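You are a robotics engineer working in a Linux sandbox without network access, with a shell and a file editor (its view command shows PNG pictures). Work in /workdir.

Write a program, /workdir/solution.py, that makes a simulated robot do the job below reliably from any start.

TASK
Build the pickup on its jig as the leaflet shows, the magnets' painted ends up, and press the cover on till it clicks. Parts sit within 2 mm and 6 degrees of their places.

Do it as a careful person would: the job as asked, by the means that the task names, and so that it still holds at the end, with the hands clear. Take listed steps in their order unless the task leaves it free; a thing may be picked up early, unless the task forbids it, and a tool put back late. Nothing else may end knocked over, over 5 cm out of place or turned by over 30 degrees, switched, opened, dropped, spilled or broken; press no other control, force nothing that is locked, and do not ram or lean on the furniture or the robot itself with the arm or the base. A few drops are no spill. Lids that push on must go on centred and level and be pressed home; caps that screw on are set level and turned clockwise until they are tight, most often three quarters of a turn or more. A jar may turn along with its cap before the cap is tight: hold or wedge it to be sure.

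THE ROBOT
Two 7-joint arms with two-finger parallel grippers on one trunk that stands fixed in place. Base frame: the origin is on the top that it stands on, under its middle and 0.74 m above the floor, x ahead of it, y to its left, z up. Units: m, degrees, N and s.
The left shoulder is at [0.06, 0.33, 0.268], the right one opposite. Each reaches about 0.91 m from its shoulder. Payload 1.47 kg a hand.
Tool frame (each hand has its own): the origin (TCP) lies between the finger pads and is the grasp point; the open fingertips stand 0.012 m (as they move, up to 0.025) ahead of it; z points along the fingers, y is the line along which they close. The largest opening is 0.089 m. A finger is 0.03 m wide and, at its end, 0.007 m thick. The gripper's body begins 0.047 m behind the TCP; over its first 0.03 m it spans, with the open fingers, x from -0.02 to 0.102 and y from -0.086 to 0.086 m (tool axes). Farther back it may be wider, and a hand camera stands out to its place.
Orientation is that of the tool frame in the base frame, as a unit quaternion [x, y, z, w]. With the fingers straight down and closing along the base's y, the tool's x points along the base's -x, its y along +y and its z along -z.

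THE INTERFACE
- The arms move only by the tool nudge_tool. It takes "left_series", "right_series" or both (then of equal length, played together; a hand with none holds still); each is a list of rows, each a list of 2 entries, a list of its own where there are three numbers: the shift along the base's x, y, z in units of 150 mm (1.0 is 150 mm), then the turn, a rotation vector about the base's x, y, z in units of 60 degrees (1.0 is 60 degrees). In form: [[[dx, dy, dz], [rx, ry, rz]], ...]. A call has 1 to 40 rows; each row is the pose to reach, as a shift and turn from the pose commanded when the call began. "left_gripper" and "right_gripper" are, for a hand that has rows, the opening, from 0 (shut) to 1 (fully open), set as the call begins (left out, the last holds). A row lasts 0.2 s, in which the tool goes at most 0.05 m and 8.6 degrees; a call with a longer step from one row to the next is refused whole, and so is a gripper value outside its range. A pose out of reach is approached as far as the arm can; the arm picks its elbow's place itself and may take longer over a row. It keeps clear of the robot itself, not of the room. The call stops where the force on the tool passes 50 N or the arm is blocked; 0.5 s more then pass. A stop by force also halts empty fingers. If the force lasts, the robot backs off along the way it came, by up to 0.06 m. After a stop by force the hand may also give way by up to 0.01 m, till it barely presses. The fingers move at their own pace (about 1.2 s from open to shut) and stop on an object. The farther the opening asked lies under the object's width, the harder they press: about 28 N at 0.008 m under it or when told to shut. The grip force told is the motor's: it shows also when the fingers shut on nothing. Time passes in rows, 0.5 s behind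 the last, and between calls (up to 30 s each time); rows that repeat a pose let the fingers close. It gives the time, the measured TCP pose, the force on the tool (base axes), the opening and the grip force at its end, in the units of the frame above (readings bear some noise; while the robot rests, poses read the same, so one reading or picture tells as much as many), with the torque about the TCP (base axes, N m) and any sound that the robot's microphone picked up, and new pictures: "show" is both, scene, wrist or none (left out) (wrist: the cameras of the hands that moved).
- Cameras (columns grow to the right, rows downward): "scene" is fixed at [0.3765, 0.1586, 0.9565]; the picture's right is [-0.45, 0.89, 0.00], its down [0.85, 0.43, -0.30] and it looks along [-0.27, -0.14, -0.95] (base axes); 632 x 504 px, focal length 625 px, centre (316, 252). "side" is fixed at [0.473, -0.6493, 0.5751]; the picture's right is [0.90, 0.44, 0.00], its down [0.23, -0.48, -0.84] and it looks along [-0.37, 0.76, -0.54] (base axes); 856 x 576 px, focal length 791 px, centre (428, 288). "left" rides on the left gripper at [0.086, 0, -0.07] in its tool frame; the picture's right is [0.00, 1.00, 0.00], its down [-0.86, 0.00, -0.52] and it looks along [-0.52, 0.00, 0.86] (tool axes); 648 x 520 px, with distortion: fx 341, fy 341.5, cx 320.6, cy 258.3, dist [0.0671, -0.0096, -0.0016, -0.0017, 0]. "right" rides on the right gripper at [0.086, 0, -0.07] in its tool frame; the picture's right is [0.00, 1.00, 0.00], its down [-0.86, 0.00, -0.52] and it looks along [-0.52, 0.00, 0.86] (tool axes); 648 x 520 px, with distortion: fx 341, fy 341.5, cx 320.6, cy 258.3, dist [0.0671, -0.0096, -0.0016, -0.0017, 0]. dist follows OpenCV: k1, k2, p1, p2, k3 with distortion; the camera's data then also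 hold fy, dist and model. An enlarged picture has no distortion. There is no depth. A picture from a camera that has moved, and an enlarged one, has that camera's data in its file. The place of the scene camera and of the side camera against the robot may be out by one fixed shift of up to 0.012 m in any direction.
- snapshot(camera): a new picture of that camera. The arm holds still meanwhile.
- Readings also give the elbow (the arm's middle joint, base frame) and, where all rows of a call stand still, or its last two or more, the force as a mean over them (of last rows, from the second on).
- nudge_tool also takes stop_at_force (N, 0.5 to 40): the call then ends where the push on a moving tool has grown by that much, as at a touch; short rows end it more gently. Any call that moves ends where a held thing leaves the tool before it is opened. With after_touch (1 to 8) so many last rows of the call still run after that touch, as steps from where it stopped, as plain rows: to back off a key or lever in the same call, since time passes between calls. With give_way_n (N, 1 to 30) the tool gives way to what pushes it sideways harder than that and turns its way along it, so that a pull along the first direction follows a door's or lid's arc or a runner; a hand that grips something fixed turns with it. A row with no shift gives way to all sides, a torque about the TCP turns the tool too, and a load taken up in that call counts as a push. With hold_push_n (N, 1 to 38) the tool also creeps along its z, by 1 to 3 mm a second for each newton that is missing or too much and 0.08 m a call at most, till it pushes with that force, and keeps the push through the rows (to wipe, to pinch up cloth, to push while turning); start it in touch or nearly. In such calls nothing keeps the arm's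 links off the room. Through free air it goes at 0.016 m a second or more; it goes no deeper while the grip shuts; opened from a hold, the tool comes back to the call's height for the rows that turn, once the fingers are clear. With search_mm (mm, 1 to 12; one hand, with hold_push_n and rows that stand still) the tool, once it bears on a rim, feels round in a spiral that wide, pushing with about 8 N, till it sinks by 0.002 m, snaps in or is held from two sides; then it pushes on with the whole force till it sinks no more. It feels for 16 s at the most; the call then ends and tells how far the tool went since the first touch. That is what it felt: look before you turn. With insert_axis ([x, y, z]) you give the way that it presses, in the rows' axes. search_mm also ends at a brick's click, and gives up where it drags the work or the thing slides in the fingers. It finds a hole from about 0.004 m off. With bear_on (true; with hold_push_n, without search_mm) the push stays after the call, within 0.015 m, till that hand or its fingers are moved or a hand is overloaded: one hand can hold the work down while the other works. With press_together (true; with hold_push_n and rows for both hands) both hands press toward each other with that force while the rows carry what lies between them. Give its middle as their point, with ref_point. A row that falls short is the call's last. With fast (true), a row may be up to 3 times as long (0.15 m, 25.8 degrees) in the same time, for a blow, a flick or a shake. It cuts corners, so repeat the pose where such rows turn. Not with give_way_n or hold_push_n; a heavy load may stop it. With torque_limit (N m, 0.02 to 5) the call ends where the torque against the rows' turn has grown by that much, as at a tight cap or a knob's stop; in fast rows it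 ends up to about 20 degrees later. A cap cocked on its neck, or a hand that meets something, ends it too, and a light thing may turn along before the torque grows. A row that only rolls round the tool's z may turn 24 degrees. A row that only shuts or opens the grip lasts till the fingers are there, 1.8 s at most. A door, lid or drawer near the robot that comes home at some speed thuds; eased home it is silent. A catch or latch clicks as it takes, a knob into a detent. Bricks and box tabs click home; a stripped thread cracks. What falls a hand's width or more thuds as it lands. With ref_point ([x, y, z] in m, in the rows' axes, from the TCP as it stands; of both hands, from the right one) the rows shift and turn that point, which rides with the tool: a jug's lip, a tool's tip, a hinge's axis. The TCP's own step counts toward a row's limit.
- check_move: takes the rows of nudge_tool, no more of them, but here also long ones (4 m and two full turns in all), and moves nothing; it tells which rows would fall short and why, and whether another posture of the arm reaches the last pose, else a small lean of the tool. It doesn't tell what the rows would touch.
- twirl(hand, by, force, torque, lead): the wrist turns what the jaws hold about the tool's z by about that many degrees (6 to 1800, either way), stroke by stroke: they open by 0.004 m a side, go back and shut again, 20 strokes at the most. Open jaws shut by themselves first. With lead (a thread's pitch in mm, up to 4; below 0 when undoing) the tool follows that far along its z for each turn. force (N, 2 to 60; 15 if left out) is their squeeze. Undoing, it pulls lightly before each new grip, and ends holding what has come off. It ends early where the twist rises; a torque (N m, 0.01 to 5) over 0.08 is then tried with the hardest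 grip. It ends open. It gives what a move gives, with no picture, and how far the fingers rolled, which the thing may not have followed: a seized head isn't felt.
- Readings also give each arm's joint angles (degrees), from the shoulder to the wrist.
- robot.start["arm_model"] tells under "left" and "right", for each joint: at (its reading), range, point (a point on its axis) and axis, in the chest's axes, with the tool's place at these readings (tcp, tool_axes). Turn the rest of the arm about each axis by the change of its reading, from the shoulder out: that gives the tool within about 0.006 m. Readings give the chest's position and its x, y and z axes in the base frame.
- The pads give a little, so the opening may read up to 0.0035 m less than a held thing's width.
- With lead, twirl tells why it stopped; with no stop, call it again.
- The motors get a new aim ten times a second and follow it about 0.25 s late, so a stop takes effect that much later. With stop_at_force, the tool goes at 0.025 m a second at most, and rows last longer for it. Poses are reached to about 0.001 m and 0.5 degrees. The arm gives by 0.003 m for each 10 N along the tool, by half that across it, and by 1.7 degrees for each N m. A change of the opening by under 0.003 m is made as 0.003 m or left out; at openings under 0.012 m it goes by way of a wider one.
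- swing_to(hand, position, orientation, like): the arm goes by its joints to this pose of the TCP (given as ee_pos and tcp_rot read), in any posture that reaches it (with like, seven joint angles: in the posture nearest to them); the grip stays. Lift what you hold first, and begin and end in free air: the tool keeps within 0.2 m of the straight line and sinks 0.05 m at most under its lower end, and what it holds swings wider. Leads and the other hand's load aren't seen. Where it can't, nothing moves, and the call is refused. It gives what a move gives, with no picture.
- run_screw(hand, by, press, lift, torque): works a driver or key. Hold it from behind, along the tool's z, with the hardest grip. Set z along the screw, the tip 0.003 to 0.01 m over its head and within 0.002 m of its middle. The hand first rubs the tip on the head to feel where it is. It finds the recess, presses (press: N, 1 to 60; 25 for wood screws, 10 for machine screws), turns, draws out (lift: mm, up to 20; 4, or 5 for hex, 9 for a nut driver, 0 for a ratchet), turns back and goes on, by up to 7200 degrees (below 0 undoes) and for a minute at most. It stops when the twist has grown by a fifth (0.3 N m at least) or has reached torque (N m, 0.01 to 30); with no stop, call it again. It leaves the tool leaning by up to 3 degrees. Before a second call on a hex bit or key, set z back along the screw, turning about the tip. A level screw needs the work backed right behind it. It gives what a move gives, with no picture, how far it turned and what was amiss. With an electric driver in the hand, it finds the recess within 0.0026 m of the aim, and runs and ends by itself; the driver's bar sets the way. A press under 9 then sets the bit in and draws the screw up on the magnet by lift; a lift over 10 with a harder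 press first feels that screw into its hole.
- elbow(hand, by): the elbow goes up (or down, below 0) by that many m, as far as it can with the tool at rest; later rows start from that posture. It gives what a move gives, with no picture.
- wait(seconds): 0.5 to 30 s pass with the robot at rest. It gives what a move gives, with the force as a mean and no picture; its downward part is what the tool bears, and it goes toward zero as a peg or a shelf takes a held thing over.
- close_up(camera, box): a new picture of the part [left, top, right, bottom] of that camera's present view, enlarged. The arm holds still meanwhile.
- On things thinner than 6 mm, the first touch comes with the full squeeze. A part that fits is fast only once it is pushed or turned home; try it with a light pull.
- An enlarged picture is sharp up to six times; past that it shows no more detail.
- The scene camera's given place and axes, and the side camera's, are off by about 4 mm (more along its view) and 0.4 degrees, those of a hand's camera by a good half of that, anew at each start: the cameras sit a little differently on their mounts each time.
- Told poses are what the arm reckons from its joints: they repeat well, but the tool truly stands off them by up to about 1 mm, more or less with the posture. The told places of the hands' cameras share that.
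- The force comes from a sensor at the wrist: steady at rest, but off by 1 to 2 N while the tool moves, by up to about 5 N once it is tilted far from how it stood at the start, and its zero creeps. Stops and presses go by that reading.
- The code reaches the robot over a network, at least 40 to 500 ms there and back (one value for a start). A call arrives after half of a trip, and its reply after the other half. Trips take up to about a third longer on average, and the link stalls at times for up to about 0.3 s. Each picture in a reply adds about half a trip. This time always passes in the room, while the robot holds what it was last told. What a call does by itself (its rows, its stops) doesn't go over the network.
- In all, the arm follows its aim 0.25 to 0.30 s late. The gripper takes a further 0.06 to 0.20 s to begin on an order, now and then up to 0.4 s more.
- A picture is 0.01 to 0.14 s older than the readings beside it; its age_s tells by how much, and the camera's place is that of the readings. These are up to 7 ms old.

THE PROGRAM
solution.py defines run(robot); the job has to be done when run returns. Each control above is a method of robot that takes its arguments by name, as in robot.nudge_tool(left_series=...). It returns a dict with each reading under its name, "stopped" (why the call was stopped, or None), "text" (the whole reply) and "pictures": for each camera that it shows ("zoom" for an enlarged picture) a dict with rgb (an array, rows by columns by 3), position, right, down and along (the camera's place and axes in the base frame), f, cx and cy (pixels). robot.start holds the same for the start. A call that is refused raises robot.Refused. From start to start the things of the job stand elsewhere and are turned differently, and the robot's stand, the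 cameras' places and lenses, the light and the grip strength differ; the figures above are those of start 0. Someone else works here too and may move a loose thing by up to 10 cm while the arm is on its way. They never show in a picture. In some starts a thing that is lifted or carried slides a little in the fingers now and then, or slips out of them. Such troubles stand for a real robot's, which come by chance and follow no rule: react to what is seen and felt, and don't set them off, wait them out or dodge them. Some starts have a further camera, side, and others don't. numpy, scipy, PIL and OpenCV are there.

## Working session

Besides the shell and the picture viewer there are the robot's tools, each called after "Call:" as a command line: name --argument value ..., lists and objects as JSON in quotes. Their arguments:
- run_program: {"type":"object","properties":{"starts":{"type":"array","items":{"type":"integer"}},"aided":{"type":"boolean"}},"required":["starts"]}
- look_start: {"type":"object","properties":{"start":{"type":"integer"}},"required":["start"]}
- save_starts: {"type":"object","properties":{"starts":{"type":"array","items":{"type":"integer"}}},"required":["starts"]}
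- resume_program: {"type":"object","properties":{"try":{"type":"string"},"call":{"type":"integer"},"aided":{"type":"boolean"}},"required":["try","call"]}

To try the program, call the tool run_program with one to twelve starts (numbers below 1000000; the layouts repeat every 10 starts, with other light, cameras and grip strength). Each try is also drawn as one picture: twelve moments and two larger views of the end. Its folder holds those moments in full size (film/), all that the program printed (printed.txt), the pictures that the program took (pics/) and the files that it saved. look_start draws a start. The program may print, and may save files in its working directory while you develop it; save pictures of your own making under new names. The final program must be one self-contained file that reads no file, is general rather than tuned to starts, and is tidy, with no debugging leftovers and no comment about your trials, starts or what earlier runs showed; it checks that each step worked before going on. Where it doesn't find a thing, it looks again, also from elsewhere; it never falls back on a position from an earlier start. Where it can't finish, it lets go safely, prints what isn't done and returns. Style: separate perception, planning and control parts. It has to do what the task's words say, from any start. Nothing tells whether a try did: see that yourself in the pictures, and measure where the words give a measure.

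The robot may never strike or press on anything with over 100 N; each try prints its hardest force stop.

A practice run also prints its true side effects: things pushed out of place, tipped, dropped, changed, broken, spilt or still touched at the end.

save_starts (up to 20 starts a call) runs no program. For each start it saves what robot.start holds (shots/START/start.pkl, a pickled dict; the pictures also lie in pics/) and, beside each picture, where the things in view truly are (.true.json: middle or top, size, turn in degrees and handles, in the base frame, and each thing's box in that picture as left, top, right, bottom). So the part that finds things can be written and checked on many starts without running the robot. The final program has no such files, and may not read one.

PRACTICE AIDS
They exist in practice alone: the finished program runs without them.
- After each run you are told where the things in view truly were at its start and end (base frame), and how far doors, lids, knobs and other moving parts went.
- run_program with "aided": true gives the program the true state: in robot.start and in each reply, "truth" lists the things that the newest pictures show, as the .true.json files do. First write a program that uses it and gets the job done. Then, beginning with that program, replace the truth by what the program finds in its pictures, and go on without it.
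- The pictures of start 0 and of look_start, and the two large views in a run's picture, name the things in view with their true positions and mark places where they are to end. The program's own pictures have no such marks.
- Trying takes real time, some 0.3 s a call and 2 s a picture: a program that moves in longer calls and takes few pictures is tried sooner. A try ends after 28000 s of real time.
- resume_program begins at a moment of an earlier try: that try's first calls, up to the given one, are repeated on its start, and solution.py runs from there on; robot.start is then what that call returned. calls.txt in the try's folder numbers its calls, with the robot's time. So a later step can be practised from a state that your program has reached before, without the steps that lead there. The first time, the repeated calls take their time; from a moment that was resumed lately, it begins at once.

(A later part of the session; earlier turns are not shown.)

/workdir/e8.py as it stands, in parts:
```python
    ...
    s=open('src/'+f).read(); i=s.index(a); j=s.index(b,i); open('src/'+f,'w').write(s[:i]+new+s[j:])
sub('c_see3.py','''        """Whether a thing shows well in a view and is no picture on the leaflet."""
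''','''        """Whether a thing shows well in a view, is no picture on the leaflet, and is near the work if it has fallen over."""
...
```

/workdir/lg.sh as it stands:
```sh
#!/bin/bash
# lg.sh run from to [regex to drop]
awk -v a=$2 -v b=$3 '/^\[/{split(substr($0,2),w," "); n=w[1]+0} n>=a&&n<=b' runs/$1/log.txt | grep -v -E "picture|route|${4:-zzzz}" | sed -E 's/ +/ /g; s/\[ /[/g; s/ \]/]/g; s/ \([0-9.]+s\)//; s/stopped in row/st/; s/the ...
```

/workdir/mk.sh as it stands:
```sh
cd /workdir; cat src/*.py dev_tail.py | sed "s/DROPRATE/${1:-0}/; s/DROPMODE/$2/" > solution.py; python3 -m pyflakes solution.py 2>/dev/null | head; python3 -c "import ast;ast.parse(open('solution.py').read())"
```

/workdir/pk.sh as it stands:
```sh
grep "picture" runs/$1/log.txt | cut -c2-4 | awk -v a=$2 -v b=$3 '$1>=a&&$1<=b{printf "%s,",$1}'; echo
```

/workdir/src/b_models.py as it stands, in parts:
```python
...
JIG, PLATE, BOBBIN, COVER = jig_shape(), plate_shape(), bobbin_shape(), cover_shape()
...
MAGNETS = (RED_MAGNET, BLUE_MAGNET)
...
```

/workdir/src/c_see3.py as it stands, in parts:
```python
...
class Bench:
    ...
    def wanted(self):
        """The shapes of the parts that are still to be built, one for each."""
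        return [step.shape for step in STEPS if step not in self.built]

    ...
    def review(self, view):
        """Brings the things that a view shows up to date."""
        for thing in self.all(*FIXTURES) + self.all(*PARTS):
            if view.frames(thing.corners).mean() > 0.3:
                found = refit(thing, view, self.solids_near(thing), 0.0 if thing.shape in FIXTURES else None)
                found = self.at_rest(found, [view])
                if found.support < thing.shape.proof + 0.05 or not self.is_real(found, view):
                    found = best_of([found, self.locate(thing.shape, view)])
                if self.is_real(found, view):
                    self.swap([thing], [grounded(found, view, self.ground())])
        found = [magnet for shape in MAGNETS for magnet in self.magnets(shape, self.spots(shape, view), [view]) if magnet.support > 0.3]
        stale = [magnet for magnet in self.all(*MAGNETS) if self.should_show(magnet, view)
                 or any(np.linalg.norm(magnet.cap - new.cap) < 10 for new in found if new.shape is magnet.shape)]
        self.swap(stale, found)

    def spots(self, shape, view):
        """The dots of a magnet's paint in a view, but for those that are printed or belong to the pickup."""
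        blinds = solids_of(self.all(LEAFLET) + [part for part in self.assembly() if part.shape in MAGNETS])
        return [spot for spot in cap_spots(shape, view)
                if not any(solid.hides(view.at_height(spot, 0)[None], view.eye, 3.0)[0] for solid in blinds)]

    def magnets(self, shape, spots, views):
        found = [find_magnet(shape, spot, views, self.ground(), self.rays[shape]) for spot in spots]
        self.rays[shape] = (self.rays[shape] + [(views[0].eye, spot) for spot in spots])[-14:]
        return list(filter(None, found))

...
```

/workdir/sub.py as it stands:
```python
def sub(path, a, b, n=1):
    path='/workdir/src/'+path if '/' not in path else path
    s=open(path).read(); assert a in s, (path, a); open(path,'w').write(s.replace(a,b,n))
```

```bash
cd /workdir; python3 - <<'E'
from sub import sub
sub('c_see3.py','''        found = [magnet for shape in MAGNETS for magnet in self.magnets(shape, self.spots(shape, view), [view]) if magnet.support > 0.3]
''','''        sought = MAGNETS if self.wanted() != [COVER] else ()
        found = [magnet for shape in sought for magnet in self.magnets(shape, self.spots(shape, view), [view]) if magnet.support > 0.3]
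''')
E
for r in 035_start2 035_start12; do grep  "DROP\|!!!!" runs/$r/log.txt | head -4; done; grep -n "" runs/035_start2/calls.txt | sed -n '108,116p' | cut -c1-60;  sed -n '36,44p' runs/035_start12/calls.txt; sh mk.sh 0 shortbuilt0
```

```text
[ 41   100] !!!! base plate: it had to be set down for another grasp
[ 77   152]    DROP
[ 78   159] !!!! bobbin: the held thing left the tool
[105   230]    DROP
[ 36    88]    DROP
[ 37    94] !!!! base plate: the held thing left the tool
[ 51   142] !!!! base plate: there is no way of taking it
[ 65   196] !!!! base plate: there is no way of taking it
108:108 232.1 s nudge_tool
109:109 233.5 s nudge_tool
110:110 235.2 s nudge_tool
111:111 236.3 s nudge_tool
112:112 238.0 s swing_to
113:113 239.7 s swing_to
114:114 239.9 s close_up
115:115 241.9 s swing_to
116:116 243.8 s swing_to
36 88.2 s check_move
37 91.2 s nudge_tool
38 92.6 s nudge_tool
39 94.4 s nudge_tool
40 95.7 s nudge_tool
41 97.3 s swing_to
42 99.1 s swing_to
43 101.0 s swing_to
44 101.1 s close_up
```

Call:
resume_program --try "035_start12" --call 40 --aided true

```text
start 12: the program ran to its end; ended at 894 s after 266 calls; force stops 0; side effects: none; picture: runs/039_start12/film.png
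truly, at the start (base frame, m): copper base plate middle [0.124, 0.197, 0.018], turned -90.0 degrees; wound bobbin middle [0.213, 0.226, 0.017], turned 74.0 degrees; blue-tipped pole magnet middle [0.109, -0.151, 0.01], turned 13.0 degrees; blue-tipped pole magnet middle [0.212, -0.156, 0.01], turned -39.0 degrees; red-tipped pole magnet middle [0.136, -0.121, 0.011], turned -144.0 degrees; red-tipped pole magnet middle [0.206, -0.209, 0.011], turned -61.0 degrees; blue-tipped pole magnet middle [0.177, -0.168, 0.02], turned 90.0 degrees; blue-tipped pole magnet middle [0.14, -0.169, 0.01], turned 1.0 degrees; pickup cover middle [0.299, 0.155, 0.013], turned -163.0 degrees; pickup leaflet middle [0.501, -0.013, 0.133], turned -95.0 degrees; pickup parts board middle [0.187, 0.197, 0.009], turned -90.0 degrees; magnet rack middle [0.177, -0.18, 0.009], turned -90.0 degrees; pickup jig middle [0.167, 0.03, 0.019], turned -90.0 degrees; yellow patch lead middle [0.403, -0.516, 0.003]; blue patch lead middle [0.321, -0.516, 0.003]
truly, at the end (base frame, m): copper base plate middle [0.139, 0.056, 0.02], turned -95.0 degrees; wound bobbin middle [0.213, 0.226, 0.017], turned 74.0 degrees; blue-tipped pole magnet middle [0.109, -0.151, 0.01], turned 13.0 degrees; blue-tipped pole magnet middle [0.212, -0.156, 0.01], turned -39.0 degrees; red-tipped pole magnet middle [0.136, -0.121, 0.011], turned -144.0 degrees; red-tipped pole magnet middle [0.206, -0.209, 0.011], turned -61.0 degrees; blue-tipped pole magnet middle [0.177, -0.168, 0.02], turned 90.0 degrees; blue-tipped pole magnet middle [0.14, -0.169, 0.01], turned 1.0 degrees; pickup cover middle [0.299, 0.155, 0.013], turned -163.0 degrees
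[46] base plate: there was no way of taking it where it lay
[69] base plate: there was no way of taking it where it lay
[93] base plate: there was no way of taking it where it lay
[116] base plate: there was no way of taking it where it lay
[140] base plate: there was no way of taking it where it lay
[170] base plate: there was no way of taking it where it lay
[198] base plate: there was no way of taking it where it lay
[237] base plate: there was no way of taking it where it lay
[260] Stopped: dev cap. Not done: base plate, bobbin, cover.
[263] real 1073 cpu 320 sim 893.7
```

```bash
cd /workdir; ./lg.sh 039_start12 25 120 "swing|explore|true_m|sight_as|review|plan_pick|make_room|look_cl" | grep -v -E "^ <(blue|red|rack|board|jig|cover|bobbin|leaf)" | cut -c1-150 | head -64;  sh pk.sh 039_start12 20 120
```

```text
 <base p [154.3 35.5 26.8] y-84 t22.1 s0.91/0.62 err[-2.7 -1.9 -0.9] tt23>
 <base p [155.1 37.4 28.8] y-85 t25.8 s0.99/1.00 err[-1.8 -0. 0.7] tt23>
 <base p [156.4 37.3 29.1] y-85 t25.2 s0.98/1.00 err[-0.6 -0.1 1.1] tt23>
[35 218] dragging [-16. 27.7 0.]
[41 232] nudge r [164.6 33. 83.2] w 0.0 F [-0.3 0.5 0.2] [76 -3 -3 147 0 36 -66] 
[42 233] nudge r [164.7 32.9 81.1] w 0.0 F [-0.2 0.4 0.5] [76 -2 -3 147 0 35 -66] 
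[43 234] nudge r [164.8 33. 79.1] w 0.0 F [-0.6 0.6 0.7] [76 -2 -2 147 0 35 -66] 
[44 237] nudge r [164.3 33.9 54.5] w 0.0 F [0. 0.3 1.] [76 2 -2 148 0 30 -66] stop_at_force=3 
[45 244] nudge r [147.4 61.1 51.7] w 0.0 F [-0.2 0. 1.2] [78 6 0 143 0 31 -63] 
[46 245] nudge r [148.5 61.2 81.3] w 0.0 F [-0.4 0.3 0.] [77 2 0 142 0 36 -63] 
[46 245] draw_out None
[46 245] !!!! base plate: there was no way of taking it where it lay
[47 246] nudge r [148.3 61.3 120.6] w 0.0 F [-0.5 0.2 0.6] [77 -4 0 140 0 43 -63] 
 <base p [141.2 47.9 23.9] y-93 t3.2 s1.00/0.78 err[-2.8 -1.9 4.5] tt0>
 <base p [141.4 49.2 23.9] y-93 t4.2 s0.99/1.00 err[-2.7 -0.6 4.4] tt0>
 <base p [143.4 49.7 21.7] y-93 t2.4 s1.00/1.00 err[-0.6 -0.1 2.6] tt0>
[62 300] dragging [0. 32. 0.]
[64 308] nudge r [124.2 54.7 72.8] w 0.0 F [-0.1 0.5 1.1] [78 1 2 145 0 34 61] 
[65 309] nudge r [124. 54.4 70.1] w 0.0 F [-0.1 0.1 0.6] [78 1 2 145 0 33 61] 
[66 310] nudge r [124.9 55.1 68.4] w 0.0 F [-0.6 0.3 0.7] [78 2 2 145 0 33 60] 
[67 313] nudge r [124.7 54.4 45.5] w 0.0 F [0.2 0.1 1.3] [78 6 2 145 0 29 60] stop_at_force=3 st 13 (right hand): touch
[68 320] nudge r [124.7 86. 44.8] w 0.0 F [-0.2 -1.3 3.6] [78 10 3 139 -1 31 62] 
[69 322] nudge r [124.7 85.9 73.9] w 0.0 F [-0.3 0.3 0.5] [78 6 3 138 0 36 61] 
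[69 322] draw_out None
[69 322] !!!! base plate: there was no way of taking it where it lay
[70 323] nudge r [125.1 85.7 119.8] w 0.0 F [-0.4 0.7 0.6] [77 0 4 136 0 44 61] 
 <base p [145.5 50.4 23.] y-93 t4.8 s1.00/0.70 err[1.5 -0.4 3.5] tt0>
 <base p [143.8 49.5 26.4] y-93 t1.7 s0.99/1.00 err[-0.2 -1.3 7.1] tt0>
 <base p [144.6 49.9 21.5] y-93 t0.9 s1.00/1.00 err[0.6 -0.8 2.3] tt0>
[82 371] dragging [-8.3 30.9 0.]
[88 385] nudge r [138.7 53.5 70.6] w 0.0 F [-0.3 0.2 0.9] [126 2 -48 145 3 34 -84] 
[89 386] nudge r [139. 53.3 68.6] w 0.0 F [-0.3 0.1 0.7] [126 3 -47 145 4 33 -84] 
[90 387] nudge r [139.3 53.7 67.2] w 0.0 F [-0.2 0.1 0.5] [126 3 -47 145 4 33 -85] 
[91 391] nudge r [139.1 54.1 45.3] w 0.0 F [0. 0.4 1.6] [124 8 -44 145 12 30 -90] stop_at_force=3 st 13 (right hand): touch
[92 398] nudge r [130.8 85.2 45.4] w 0.0 F [0.1 -1.6 4.2] [122 14 -40 139 16 32 -92] 
[93 399] nudge r [130.9 84.5 74.1] w 0.0 F [-0.3 0.1 0.3] [123 8 -43 138 9 36 -86] 
[93 399] draw_out None
[93 399] !!!! base plate: there was no way of taking it where it lay
[94 400] nudge r [130.6 84.7 120.2] w 0.0 F [-0.1 -0.2 0.6] [124 0 -43 136 0 44 -79] 
 <base p [141.2 49.1 22.7] y-94 t2.3 s1.00/0.80 err[-2.8 -1.7 3.3] tt0>
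 <base p [141.9 49.5 23.9] y-93 t4.0 s0.99/1.00 err[-2.2 -1.2 4.5] tt0>
 <base p [143. 50.5 22.] y-93 t3.2 s1.00/1.00 err[-1. -0.3 3.] tt0>
[109 440] dragging [0. 32. 0.]
[111 447] nudge r [123.5 55.6 72.7] w 0.0 F [-0.6 0.3 0.5] [52 2 29 145 -1 34 81] 
[112 448] nudge r [123.7 55.7 70.5] w 0.0 F [-0.1 0.2 0.6] [52 2 29 145 -1 34 82] 
[113 449] nudge r [124.5 55.1 68.5] w 0.0 F [-0.6 0.2 0.4] [52 2 28 145 -2 34 82] 
[114 452] nudge r [124.2 55.1 45.2] w 0.0 F [-0.4 0.5 0.8] [52 6 28 146 -6 29 85] stop_at_force=3 st 13 (right hand): touch
[115 459] nudge r [123.7 86.3 45.] w 0.0 F [-0.5 -1.1 3.3] [54 12 27 139 -10 31 89] 
[116 461] nudge r [123.4 86.2 74.4] w 0.0 F [-0.5 0.5 0.4] [53 7 28 139 -6 36 86] 
[116 461] draw_out None
[116 461] !!!! base plate: there was no way of taking it where it lay
[117 462] nudge r [123.6 86.5 120.1] w 0.0 F [-0.3 0.3 0.4] [52 0 29 136 0 43 81] 
20,25,30,32,35,50,55,57,62,73,75,80,82,97,102,104,109,
```

```bash
cd /workdir && ls && wc -l src/*.py && ls runs | tail -12
```

```text
chk.sh
crop.py
dev2.py
dev3.py
dev_tail.py
devlib.py
dims.py
e1.py
e2.py
e3.py
e4.py
e5.py
e6.py
e7.py
e8.py
exp1.py
exp10.py
exp11.py
exp12.py
exp13.py
exp14.py
exp2.py
exp3.py
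exp4.py
exp5.py
exp6.py
exp7.py
exp8.py
exp9.py
fit0.py
fit1.py
fit2.py
kin.py
lay.py
lg.sh
lib.py
mags.pkl
mk.sh
mont.py
mounts.pkl
o1.txt
o2.txt
ov.py
p.out
p1.py
p2.py
p3.py
p4.py
p5.py
p6.py
pics
pk.sh
plantest.py
pt2.py
pt3.py
q1.pkl
q2.pkl
q3.pkl
q4.pkl
q5.pkl
q6.pkl
reach.py
res0.pkl
res1.pkl
runs
sh2.py
shots
slips.py
sn.py
solution.py
src
src_022
src_027
src_034
start0
sub.py
t1.py
t10.py
t11.py
t12.py
t13.py
t14.py
t15.py
t16.py
t17.py
t18.py
t19.py
t2.py
t20.py
t21.py
t22.py
t23.py
t24.py
t25.py
t26.py
t27.py
t28.py
t29.py
t29b.py
t3.py
t30.py
t31.py
t32.py
t33.py
t34.py
t35.py
t36.py
t37.py
t38.py
t39.py
t4.py
t40.py
t41.py
t42.py
t43.py
t44.py
t45.py
t46.py
t47.py
t48.py
t49.py
t5.py
t50.py
t51.py
t52.py
t53.py
t54.py
t55.py
t56.py
t57.py
t58.py
t6.py
t60.py
t61.py
t62.py
t63.py
t64.py
t65.py
t66.py
t67.py
t7.py
t8.py
t9.py
tr.py
why.py
   175 src/a_geometry.py
   353 src/b_models.py
   204 src/c_see.py
   193 src/c_see2.py
   174 src/c_see3.py
   139 src/d_arm.py
   396 src/e_plan.py
   170 src/f_control.py
   480 src/g_job.py
  2284 total
036_start43
036_start44
036_start45
036_start46
036_start47
036_start48
036_start49
036_start50
036_start51
037_start0
038_start0
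039_start12
```

```bash
cd /workdir && cat src/g_job.py
```

```text
# ======================================================================================
# The job
# ======================================================================================

@dataclass
class Hold:
    """A part in a hand."""
    pick: Option
    grip: np.ndarray  # the part's pose in the tool frame
    failures: int = 0


class Job:
    STATIONS = [(180, y, 480) for y in (-260, 0, 260, -500, 500)] + [(-100, y, 480) for y in (-150, 150)]
    STATIONS += [(x, y, 330) for x in (100, 280) for y in (-330, -110, 110, 330)]
    ATTEMPTS = 14

    def __init__(self, robot):
        self.hands, self.planner, self.bench = Hands(robot), Planner(robot.start), Bench()
        self.eyes = Eyes(self.hands)
        self.behind = UNSEEN_ROWS
        self.hold = None
        self.astray = False  # whether a part has got away since the table was looked over
        self.rack_slid = False
        self.setting = None  # where a hand last went to set the present part in

    def run(self):
        try:
            for hand in HANDS:
                tool = self.hands.tool(hand)
                self.hands.move(hand, raised(tool, max(380 - tool[2, 3], 0)))
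            for step in STEPS:
                self.build(step)
        except (Trouble, Impasse) as trouble:
            print(f"Stopped: {trouble}. Not done: {', '.join(step.name for step in STEPS if step not in self.bench.built)}.")
        for tidy in [self.set_aside] + [lambda hand=hand: self.park(hand) for hand in HANDS]:
            try:
                tidy()
            except Trouble as trouble:
                print(f"While clearing away: {trouble}")

    def build(self, step):
        """Takes a step's part, sets it in and sees it home, going on from wherever a trouble leaves things."""
        clicks = self.hands.clicks
        for _ in range(self.ATTEMPTS):
            try:
                if self.hold and self.hold.failures >= 2:
                    self.set_aside()
                if self.hold or not (self.setting and self.is_home(step, clicks)):
                    if not self.hold:
                        self.pick(step)
                    self.place(step)
                    if not self.is_home(step, clicks):
                        raise Trouble("it is not in its place")
            except Trouble as trouble:
                print(f"{step.name}: {trouble}")
                if self.hold and self.still_holds():
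                    self.hold.failures += 1
                elif self.hold:
                    self.hold, self.astray = None, True
            else:
                self.bench.built.append(step)
                self.planner.shunned, self.setting = [], None
                return
        raise Impasse(f"gave up on the {step.name}")

    # ---------------------------------------------------------------------- getting about

    def room(self, *without):
        return self.bench.solids(*without) + self.behind + OUT_OF_BOUNDS

    def ranked(self, options, *without):
        return self.planner.ranked(options, self.hands.postures(), self.room(*without))

    def rise(self, hand):
        hover = self.planner.hovering(self.hands.aims[hand], self.hands.opening(hand))
        if hover[2, 3] > self.hands.aims[hand][2, 3] + 3:
            self.hands.move(hand, hover)

    def swing_round(self, hand, goal):
        """Takes an arm to a posture, by another way if the robot refuses one."""
        hands = self.hands
        self.rise(hand)
        for berth in (1.0, 1.0, 1.6, 0.5, 2.4, 1.0, 1.6, 0.5):
            task = hand, hands.posture(hand), goal, hands.opening(hand), self.room(), hands.posture(other_hand(hand))
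            route = self.planner.route(*task, berth) or self.planner.route(*task, berth / 2)
            if route and all(self.swing(hand, posture) for posture in route):
                return
            if not route or self.planner.refusals_near(hand, goal[None])[0] > 1:
                break
        self.planner.refused[hand].append(goal)
        raise Refusal(f"no clear way for the {hand} arm")

    def swing(self, hand, posture):
        """One leg of a route; tells whether the arm came to the posture."""
        try:
            self.hands.swing(hand, self.planner.arms[hand].tool(posture), posture)
        except Refusal:
            self.planner.refused[hand].append((self.hands.posture(hand) + posture) / 2)
            return False
        arrived = np.abs(self.hands.posture(hand) - posture).max() < 20
        self.planner.refused[hand] += [] if arrived else [posture]
        return arrived

    def park(self, hand):
        if np.abs(self.hands.posture(hand) - PARKED).max() > 20:
            self.swing_round(hand, PARKED)

    def is_at(self, option):
        """Whether a short straight move takes the hand to an option's pose."""
        posture, way = self.hands.posture(option.hand), gap(self.hands.tool(option.hand), option.hover)
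        return np.abs(posture - option.posture).max() < 25 and np.linalg.norm(way[:2]) < 25 and np.linalg.norm(way[3:]) < 20

    def go_above(self, option):
        self.park(other_hand(option.hand))
        if not self.is_at(option):
            self.swing_round(option.hand, option.posture)
        if not (self.hold and self.hold.pick.hand == option.hand):
            self.eyes.true_up(option.hand)

    def go_above_best(self, options):
        """Takes a hand over the best of some options to which there is a way; gives that option, or None."""
        for option in itertools.islice(self.ranked(options), 4):
            with contextlib.suppress(Refusal):
                self.go_above(option)
                return option
        return None

    def hover(self, option, opening=None):
        self.go_above(option)
        self.rise(option.hand)
        self.hands.move(option.hand, option.hover, opening)

    def poise(self, options):
        """Brings the fingertips close over the best of some spots to press on; gives that option and the pose to command."""
        option = self.go_above_best(options)
        if not option:
            raise Trouble("no hand can get at it")
        self.planner.shunned.append(option)
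        self.hands.move(option.hand, option.close, option.jaws[0])
        return option, self.hands.line_up(option.hand, option.tool, [UP * 20, UP * 18])

    # ---------------------------------------------------------------------- looking

    def look_down_at(self, x, y, length, width, distance=480):
        centre = np.array([x, y, 0.0])
        option = self.go_above_best(viewpoints(centre, distance, (0, 180), self.eyes.mounts))
        return option and self.eyes.view(option.hand, centre + np.c_[rectangle(length, width), np.zeros(4)])

    def survey(self, *shapes):
        """Looks over the table; farther afield, and then from nearer by, as long as one of some shapes is missing."""
        bench, views = self.bench, []
        for count, (x, y, distance) in enumerate(self.STATIONS):
            views += filter(None, [self.look_down_at(x, y, 0.77 * distance, 0.96 * distance, distance)])
            if count < 2:
                continue
            for view in views:
                bench.search(FIXTURES, view)
            if bench.all(JIG) and self.behind is UNSEEN_ROWS:
                self.look_behind_jig()
            for view in views:
                bench.search(PARTS, view)
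            while views:
                bench.review(views.pop())
            if bench.knows(*shapes):
                self.astray = False
                return
        raise Impasse(f"the {next(shape.name for shape in shapes if not bench.knows(shape))} is nowhere to be seen")

    def look_behind_jig(self):
        jig = self.bench.one(JIG).pose
        view = self.look_down_at(*carried(jig, (0, 220, 0))[:2], 260, 600)
        leaflet = view and find_leaflet(view, jig)
        if leaflet and leaflet.support > 0.45:
            self.bench.swap([], [leaflet])
        self.behind = back_row(self.bench.one(JIG), self.bench.one(LEAFLET))

    # ---------------------------------------------------------------------- picking

    def placings(self, step, hand, grasp, grip):
        seat, way_out = raised(self.bench.seated(step).pose, step.caught), UP * (self.bench.clear_lift(step) - step.caught)
        return [Option(hand, seat @ flat(0, 0, 0, turn) @ inverse(grip), 0.0, grasp.jaws, way_out) for turn in step.shape.turns]

    def takings(self, thing):
        return self.ranked([Option(hand, tool, g.cost, g.jaws, thing.way_out, thing, g)
                            for tool, g in thing.grasps() for hand in HANDS], thing)

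    def plan_pick(self, step, things):
        """The cheapest way of taking one of some things and setting it in; failing that, of taking one at all."""
        best, by_joints, worth_while = None, {}, np.inf
        for option in itertools.islice(heapq.merge(*map(self.takings, things), key=lambda option: option.cost), 150):
            if option.cost > worth_while:
                break
            key, grip = (option.hand, option.grasp), inverse(option.grasp.tool)
            placings = self.placings(step, *key, grip)
            if key not in by_joints:
                by_joints[key] = next(self.ranked(placings, option.thing), None)
            cost = by_joints[key].cost + SWING_COST if by_joints[key] else DETOUR_COST
            if by_joints[key] and option.cost + by_joints[key].cost < worth_while:
                load, room = load_spheres(step.shape, grip, option.grasp.width), self.room(option.thing)
                low = self.planner.carrying(option.close, option.posture, placings, load, room, min(cost, worth_while - option.cost + 15))
                cost, worth_while = low.cost if low else cost, worth_while - 2
            if not best or option.cost + cost < best.cost:
                best = replace(option, cost=option.cost + cost)
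                worth_while = min(worth_while, best.cost - 15)
        return best

    def follow_up(self, option, thing):
        """The same option for its thing as newly seen, if that still serves."""
        if thing.lies != option.thing.lies:
            return None
        tool = min((tool for tool, g in thing.grasps() if g is option.grasp),
                   key=lambda tool: np.linalg.norm(gap(tool, option.tool)[3:]))
        again = replace(option, tool=tool, thing=thing, way_out=thing.way_out)
        return self.planner.confirmed(again, self.room(thing)) if self.is_at(again) else None

    def look_closer(self, things):
        for thing in things:
            if option := self.go_above_best(viewpoints(thing.middle, 230, range(0, 360, 30), self.eyes.mounts)):
                self.bench.review(self.eyes.view_round(option.hand, thing.middle, 100))

    def close_in(self, option):
        """Brings a hand close over a thing, looking ever more closely; gives the option anew, or None if it is off."""
        bench, eyes = self.bench, self.eyes
        self.hover(option, option.jaws[1])
        wide = eyes.view_round(option.hand, option.thing.middle, 100)
        bench.review(wide)
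        thing = bench.nearest(option.thing.shape, option.thing.middle, 20)
        option = thing and self.follow_up(option, thing)
        if not option:
            return None
        self.hands.move(option.hand, option.hover)
        self.hands.move(option.hand, option.close)
        measured = bench.measure(thing, [eyes.view_round(option.hand, thing.middle, 52), wide])
        bench.swap([thing], [measured] if measured else [])
        return measured and self.follow_up(option, measured)

    def make_room(self, step):
        """Slides the rack, once, a little away from a part that is hard to take beside it; tells whether it did."""
        rack, shift = self.bench.room_for(step, TRUNK + ARM_FEET)
        option = rack and not self.rack_slid and next(self.takings(rack), None)
        option = option and self.close_in(option)
        if not option:
            return False
        self.seize(option)
        self.rack_slid = self.astray = True
        try:
            self.hands.feel_towards(option.hand, shifted(self.hands.aims[option.hand], shift), 6)
        finally:
            self.bench.swap([], [replace(option.thing, pose=self.hands.tool(option.hand) @ self.hold.grip)])
            self.let_go(option)
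        return True

    def draw_out(self, thing):
        """Draws a thing out into the open under the shut fingertips."""
        self.bench.swap([thing], [])
        options, shift = self.planner.dragging(thing, self.room())
        option, aim = self.poise(options)
        self.hands.feel_towards(option.hand, raised(aim, -7), 3)
        self.hands.drag(option.hand, shift, 4)
        self.hands.move(option.hand, raised(self.hands.aims[option.hand], 30), step=10.0)

    def approach(self, step):
        """Chooses how to take a step's part and brings the hand close over it."""
        bench, shape = self.bench, step.shape
        for _ in range(3):
            if self.astray or not bench.knows(JIG, shape):
                self.survey(JIG, shape)
            option = self.plan_pick(step, bench.candidates(step))
            if not option or option.cost > AWKWARD_COST:
                self.look_closer(bench.candidates(step))
                option = self.plan_pick(step, bench.candidates(step)) or self.plan_pick(step, bench.all(shape))
            if (not option or option.cost > AWKWARD_COST) and self.make_room(step):
                continue
            if not option:
                self.astray = True
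                for thing in bench.candidates(step)[:1]:
                    self.draw_out(thing)
                raise Trouble("there was no way of taking it where it lay")
            self.planner.shunned.append(option)
            if option := self.close_in(option):
                return option
            self.planner.shunned.pop()
        raise Trouble("it could not be made out well enough to take it")

    def pick(self, step):
        option = self.approach(step)
        self.seize(option)
        self.hands.move(option.hand, option.close, step=8.0)

    def seize(self, option):
        """Brings the open fingers down round a thing and closes them."""
        hands, hand = self.hands, option.hand
        aim = hands.line_up(hand, option.tool, [0.85 * option.way_out])
        hands.feel_towards(hand, raised(aim, -option.grasp.sink), 4)
        if gap(option.tool, hands.tool(hand))[:3] @ unit(option.way_out) > 2:
            raise Trouble("the fingers met something on their way down")
        self.hold = Hold(option, inverse(option.grasp.tool))
        hands.set_opening(hand, 0)
        if not self.still_holds():
            width = hands.opening(hand)
            self.let_go(option)
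            raise Trouble(f"the fingers closed to {width:.1f} mm")
        self.hold.grip[[0, 2], 3] += carried(inverse(hands.tool(hand)), option.tool[:3, 3])[[0, 2]]
        self.bench.swap([option.thing], [])

    def still_holds(self):
        width = self.hold.pick.grasp.width
        return abs(self.hands.opening(self.hold.pick.hand) - width) < max(1.2, 0.03 * width)

    def let_go(self, option):
        """Opens the fingers and draws them out upwards."""
        self.hold, hand, opening = None, option.hand, option.jaws[1]
        self.hands.set_opening(hand, opening)
        tool = self.hands.aims[hand]
        self.hands.move(hand, shifted(tool, self.planner.slanted(tool, UP * 24, opening)), step=10.0)

    def carry(self, options):
        """Takes the held part over the best of some places, straight and low if the arm can; gives that option."""
        hands, pick = self.hands, self.hold.pick
        load = load_spheres(pick.thing.shape, self.hold.grip, pick.grasp.width)
        for _ in range(5):
            low = self.planner.carrying(hands.aims[pick.hand], hands.posture(pick.hand), options, load, self.room())
            if not low:
                break
            if hands.can_follow(pick.hand, low.way + [raised(low.tool, -4)]):
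                hands.glide(pick.hand, low.way)
                return replace(low, hover=self.planner.hovering(low.close, low.jaws[1]), posture=hands.posture(pick.hand))
            options = [option for option in options if option.tool is not low.tool]
        if option := self.go_above_best(options):
            self.hover(option)
        return option

    def set_aside(self):
        """Sets a held part down, if it can where it is easier to take."""
        if not self.hold:
            return
        pick, grip = self.hold.pick, self.hold.grip
        option = self.carry(list(self.planner.resting_places(pick, grip, self.room())))
        if not option:
            self.hover(option := pick)
        self.hands.feel_towards(pick.hand, raised(self.hands.line_up(pick.hand, option.tool, [option.way_out]), -5), 4)
        self.bench.swap([], [option.thing])
        self.setting = None
        self.let_go(option)

    # ---------------------------------------------------------------------- placing

    def view_assembly(self, hand, step, surely=True):
        """Looks at the assembly; gives the view and the jig's pose in it."""
        bench = self.bench
        part = Thing(step.shape, self.hands.tool(hand) @ self.hold.grip) if self.hold else bench.seated(step)
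        base = bench.seated(STEPS[1]) if step.shape in MAGNETS and surely else bench.one(JIG)
        view = self.eyes.view(hand, np.vstack([base.corners, part.corners]))
        pose = bench.sight_assembly(view, self.hold and part, surely)
        if pose is None:
            raise Trouble("the jig is not where it was")
        return view, pose

    def seating(self, step, seat):
        """The tool pose that puts the held part on a seat with the least turn."""
        tool = self.hands.tool(self.hold.pick.hand)
        return min((seat @ flat(0, 0, 0, turn) @ inverse(self.hold.grip) for turn in step.shape.turns),
                   key=lambda pose: np.linalg.norm(gap(tool, pose)[3:]))

    def sight_held(self, step):
        """Measures the assembly and the held part in one picture; gives the tool pose that seats the part."""
        hand = self.hold.pick.hand
        (view, jig_pose), tool = self.view_assembly(hand, step), self.hands.tool(hand)
        held = find_held(step.shape, tool, self.hold.grip, view)
        if held.support < 0.4 or not self.still_holds():
            raise Trouble("it can't be made out between the fingers")
        self.hold.grip = inverse(tool) @ held.pose
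        seat = jig_pose @ step.seat
        if step.shape in MAGNETS:
            seat = slid(seat, carried(seat, UP * step.mouth), view.eye, step.seat[2, 3] + step.mouth)
        return self.seating(step, seat)

    def aim(self, step):
        """Holds the part just over the assembly till the pictures agree on where it has to go."""
        goal = self.seating(step, self.bench.seated(step).pose)
        for _ in range(3):
            self.hands.move(self.hold.pick.hand, raised(goal, self.bench.clear_lift(step)))
            goal, before = self.sight_held(step), goal
            way = gap(before, goal)
            if np.linalg.norm(way[:3]) < 2.5 and np.linalg.norm(way[3:]) < 2:
                break
        return goal

    def place(self, step):
        hand = self.hold.pick.hand
        if not self.bench.knows(JIG):
            self.survey(JIG)
        option = self.carry(self.placings(step, hand, self.hold.pick.grasp, self.hold.grip))
        if not option:
            self.set_aside()
            raise Trouble("it had to be set down for another grasp")
        self.planner.shunned.append(option)
        self.setting = option
        self.view_assembly(hand, step, surely=False)
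        for search in (False, True, True):
            lift = self.insert(step, self.aim(step), search)
            if not self.still_holds():
                raise Trouble("it left the fingers")
            if lift < step.caught + 1:
                self.planner.shunned.pop()
                return self.let_go(option)
            self.hands.move(hand, raised(self.hands.aims[hand], 6))
        raise Trouble(f"it stays {lift:.1f} mm above its seat")

    def insert(self, step, goal, search):
        """Lowers the held part on to its pins or into its hole by touch; gives the lift at which it stays."""
        hands, hand = self.hands, self.hold.pick.hand
        aim = hands.line_up(hand, goal, [UP * (step.mouth + 6), UP * (step.mouth + 4)], self.hold.grip)
        hands.feel_towards(hand, raised(aim, step.aim), 8 if step.shape is COVER else 4)
        lift = gap(goal, hands.tool(hand))[2]
        if lift < step.caught + 1:
            return lift
        if search or lift < step.mouth - 2:
            hands.feel_for_hole(hand, 6, 3)
            if step.shape in MAGNETS:
                return gap(goal, hands.tool(hand))[2]
            way = gap(self.sight_held(step), hands.tool(hand))
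            return way[2] if np.linalg.norm(way[:2]) < 4 and np.linalg.norm(way[3:]) < 4 else step.mouth
        if step.shape in MAGNETS:
            # It stands on the bobbin's top, which tells how far it sticks out of the fingers.
            tool = hands.tool(hand)
            pose, eye = tool @ self.hold.grip, (tool @ self.eyes.mounts[hand])[:3, 3]
            self.hold.grip = inverse(tool) @ slid(pose, pose[:3, 3], eye, pose[2, 3] + step.mouth - lift)
        return lift

    def views_of_seat(self, step):
        """Yields slanting views of a step's seat: from where the hand let go, from higher up, and from other sides."""
        if self.is_at(self.setting):
            yield self.view_assembly(self.setting.hand, step)
            self.hover(self.setting, 40)
            yield self.view_assembly(self.setting.hand, step, surely=False)
        for yaws in (range(0, 180, 30), range(180, 360, 30)):
            if option := self.go_above_best(viewpoints(self.bench.seated(step).middle, 200, yaws, self.eyes.mounts, 30)):
                self.hover(option, 40)
                yield self.view_assembly(option.hand, step, surely=False)

    def seen_lift(self, step):
        """How far a part is seen to stand above its seat; infinite if it is not seen there."""
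        lifts = (self.bench.lift_of(step, *sighting) for sighting in self.views_of_seat(step))
        return next((lift for lift in lifts if lift is not None and -2.5 < lift < step.caught + 2), np.inf)

    def is_home(self, step, clicks):
        """Whether a part that was let go sits in its place, after a press on it where that is needed."""
        if not self.bench.knows(JIG):
            self.survey(JIG)
        lift = self.seen_lift(step)
        if step.shape is COVER and np.isfinite(lift):
            lift = self.press(step, (26, 32, 38), lambda: self.hands.clicks > clicks)
        elif 2.5 < lift < np.inf:
            felt = self.press(step, (6,))
            lift = felt if np.isfinite(self.seen_lift(step)) else np.inf
        self.astray |= abs(lift) > 2.5
        return abs(lift) <= 2.5

    def press(self, step, forces, done=lambda: False):
        """Presses a part down with the fingertips, ever harder till it is done; gives the lift at which it stays."""
        hands, seat = self.hands, raised(self.bench.seated(step).pose, 1)
        option, aim = self.poise([Option(hand, seat @ touch.tool, touch.cost, (touch.width, touch.width), UP * 22)
                                  for touch in touches(step.shape) for hand in HANDS])
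        hand = option.hand
        for force in forces:
            hands.feel_towards(hand, raised(aim, -8 - force / 2), force)
            lift = gap(option.tool, hands.tool(hand))[2] + 1
            hands.move(hand, raised(aim, lift + 4), step=10.0)
            if done():
                break
        hands.move(hand, raised(aim, 24), step=10.0)
        return lift


def run(robot):
    Job(robot).run()
```

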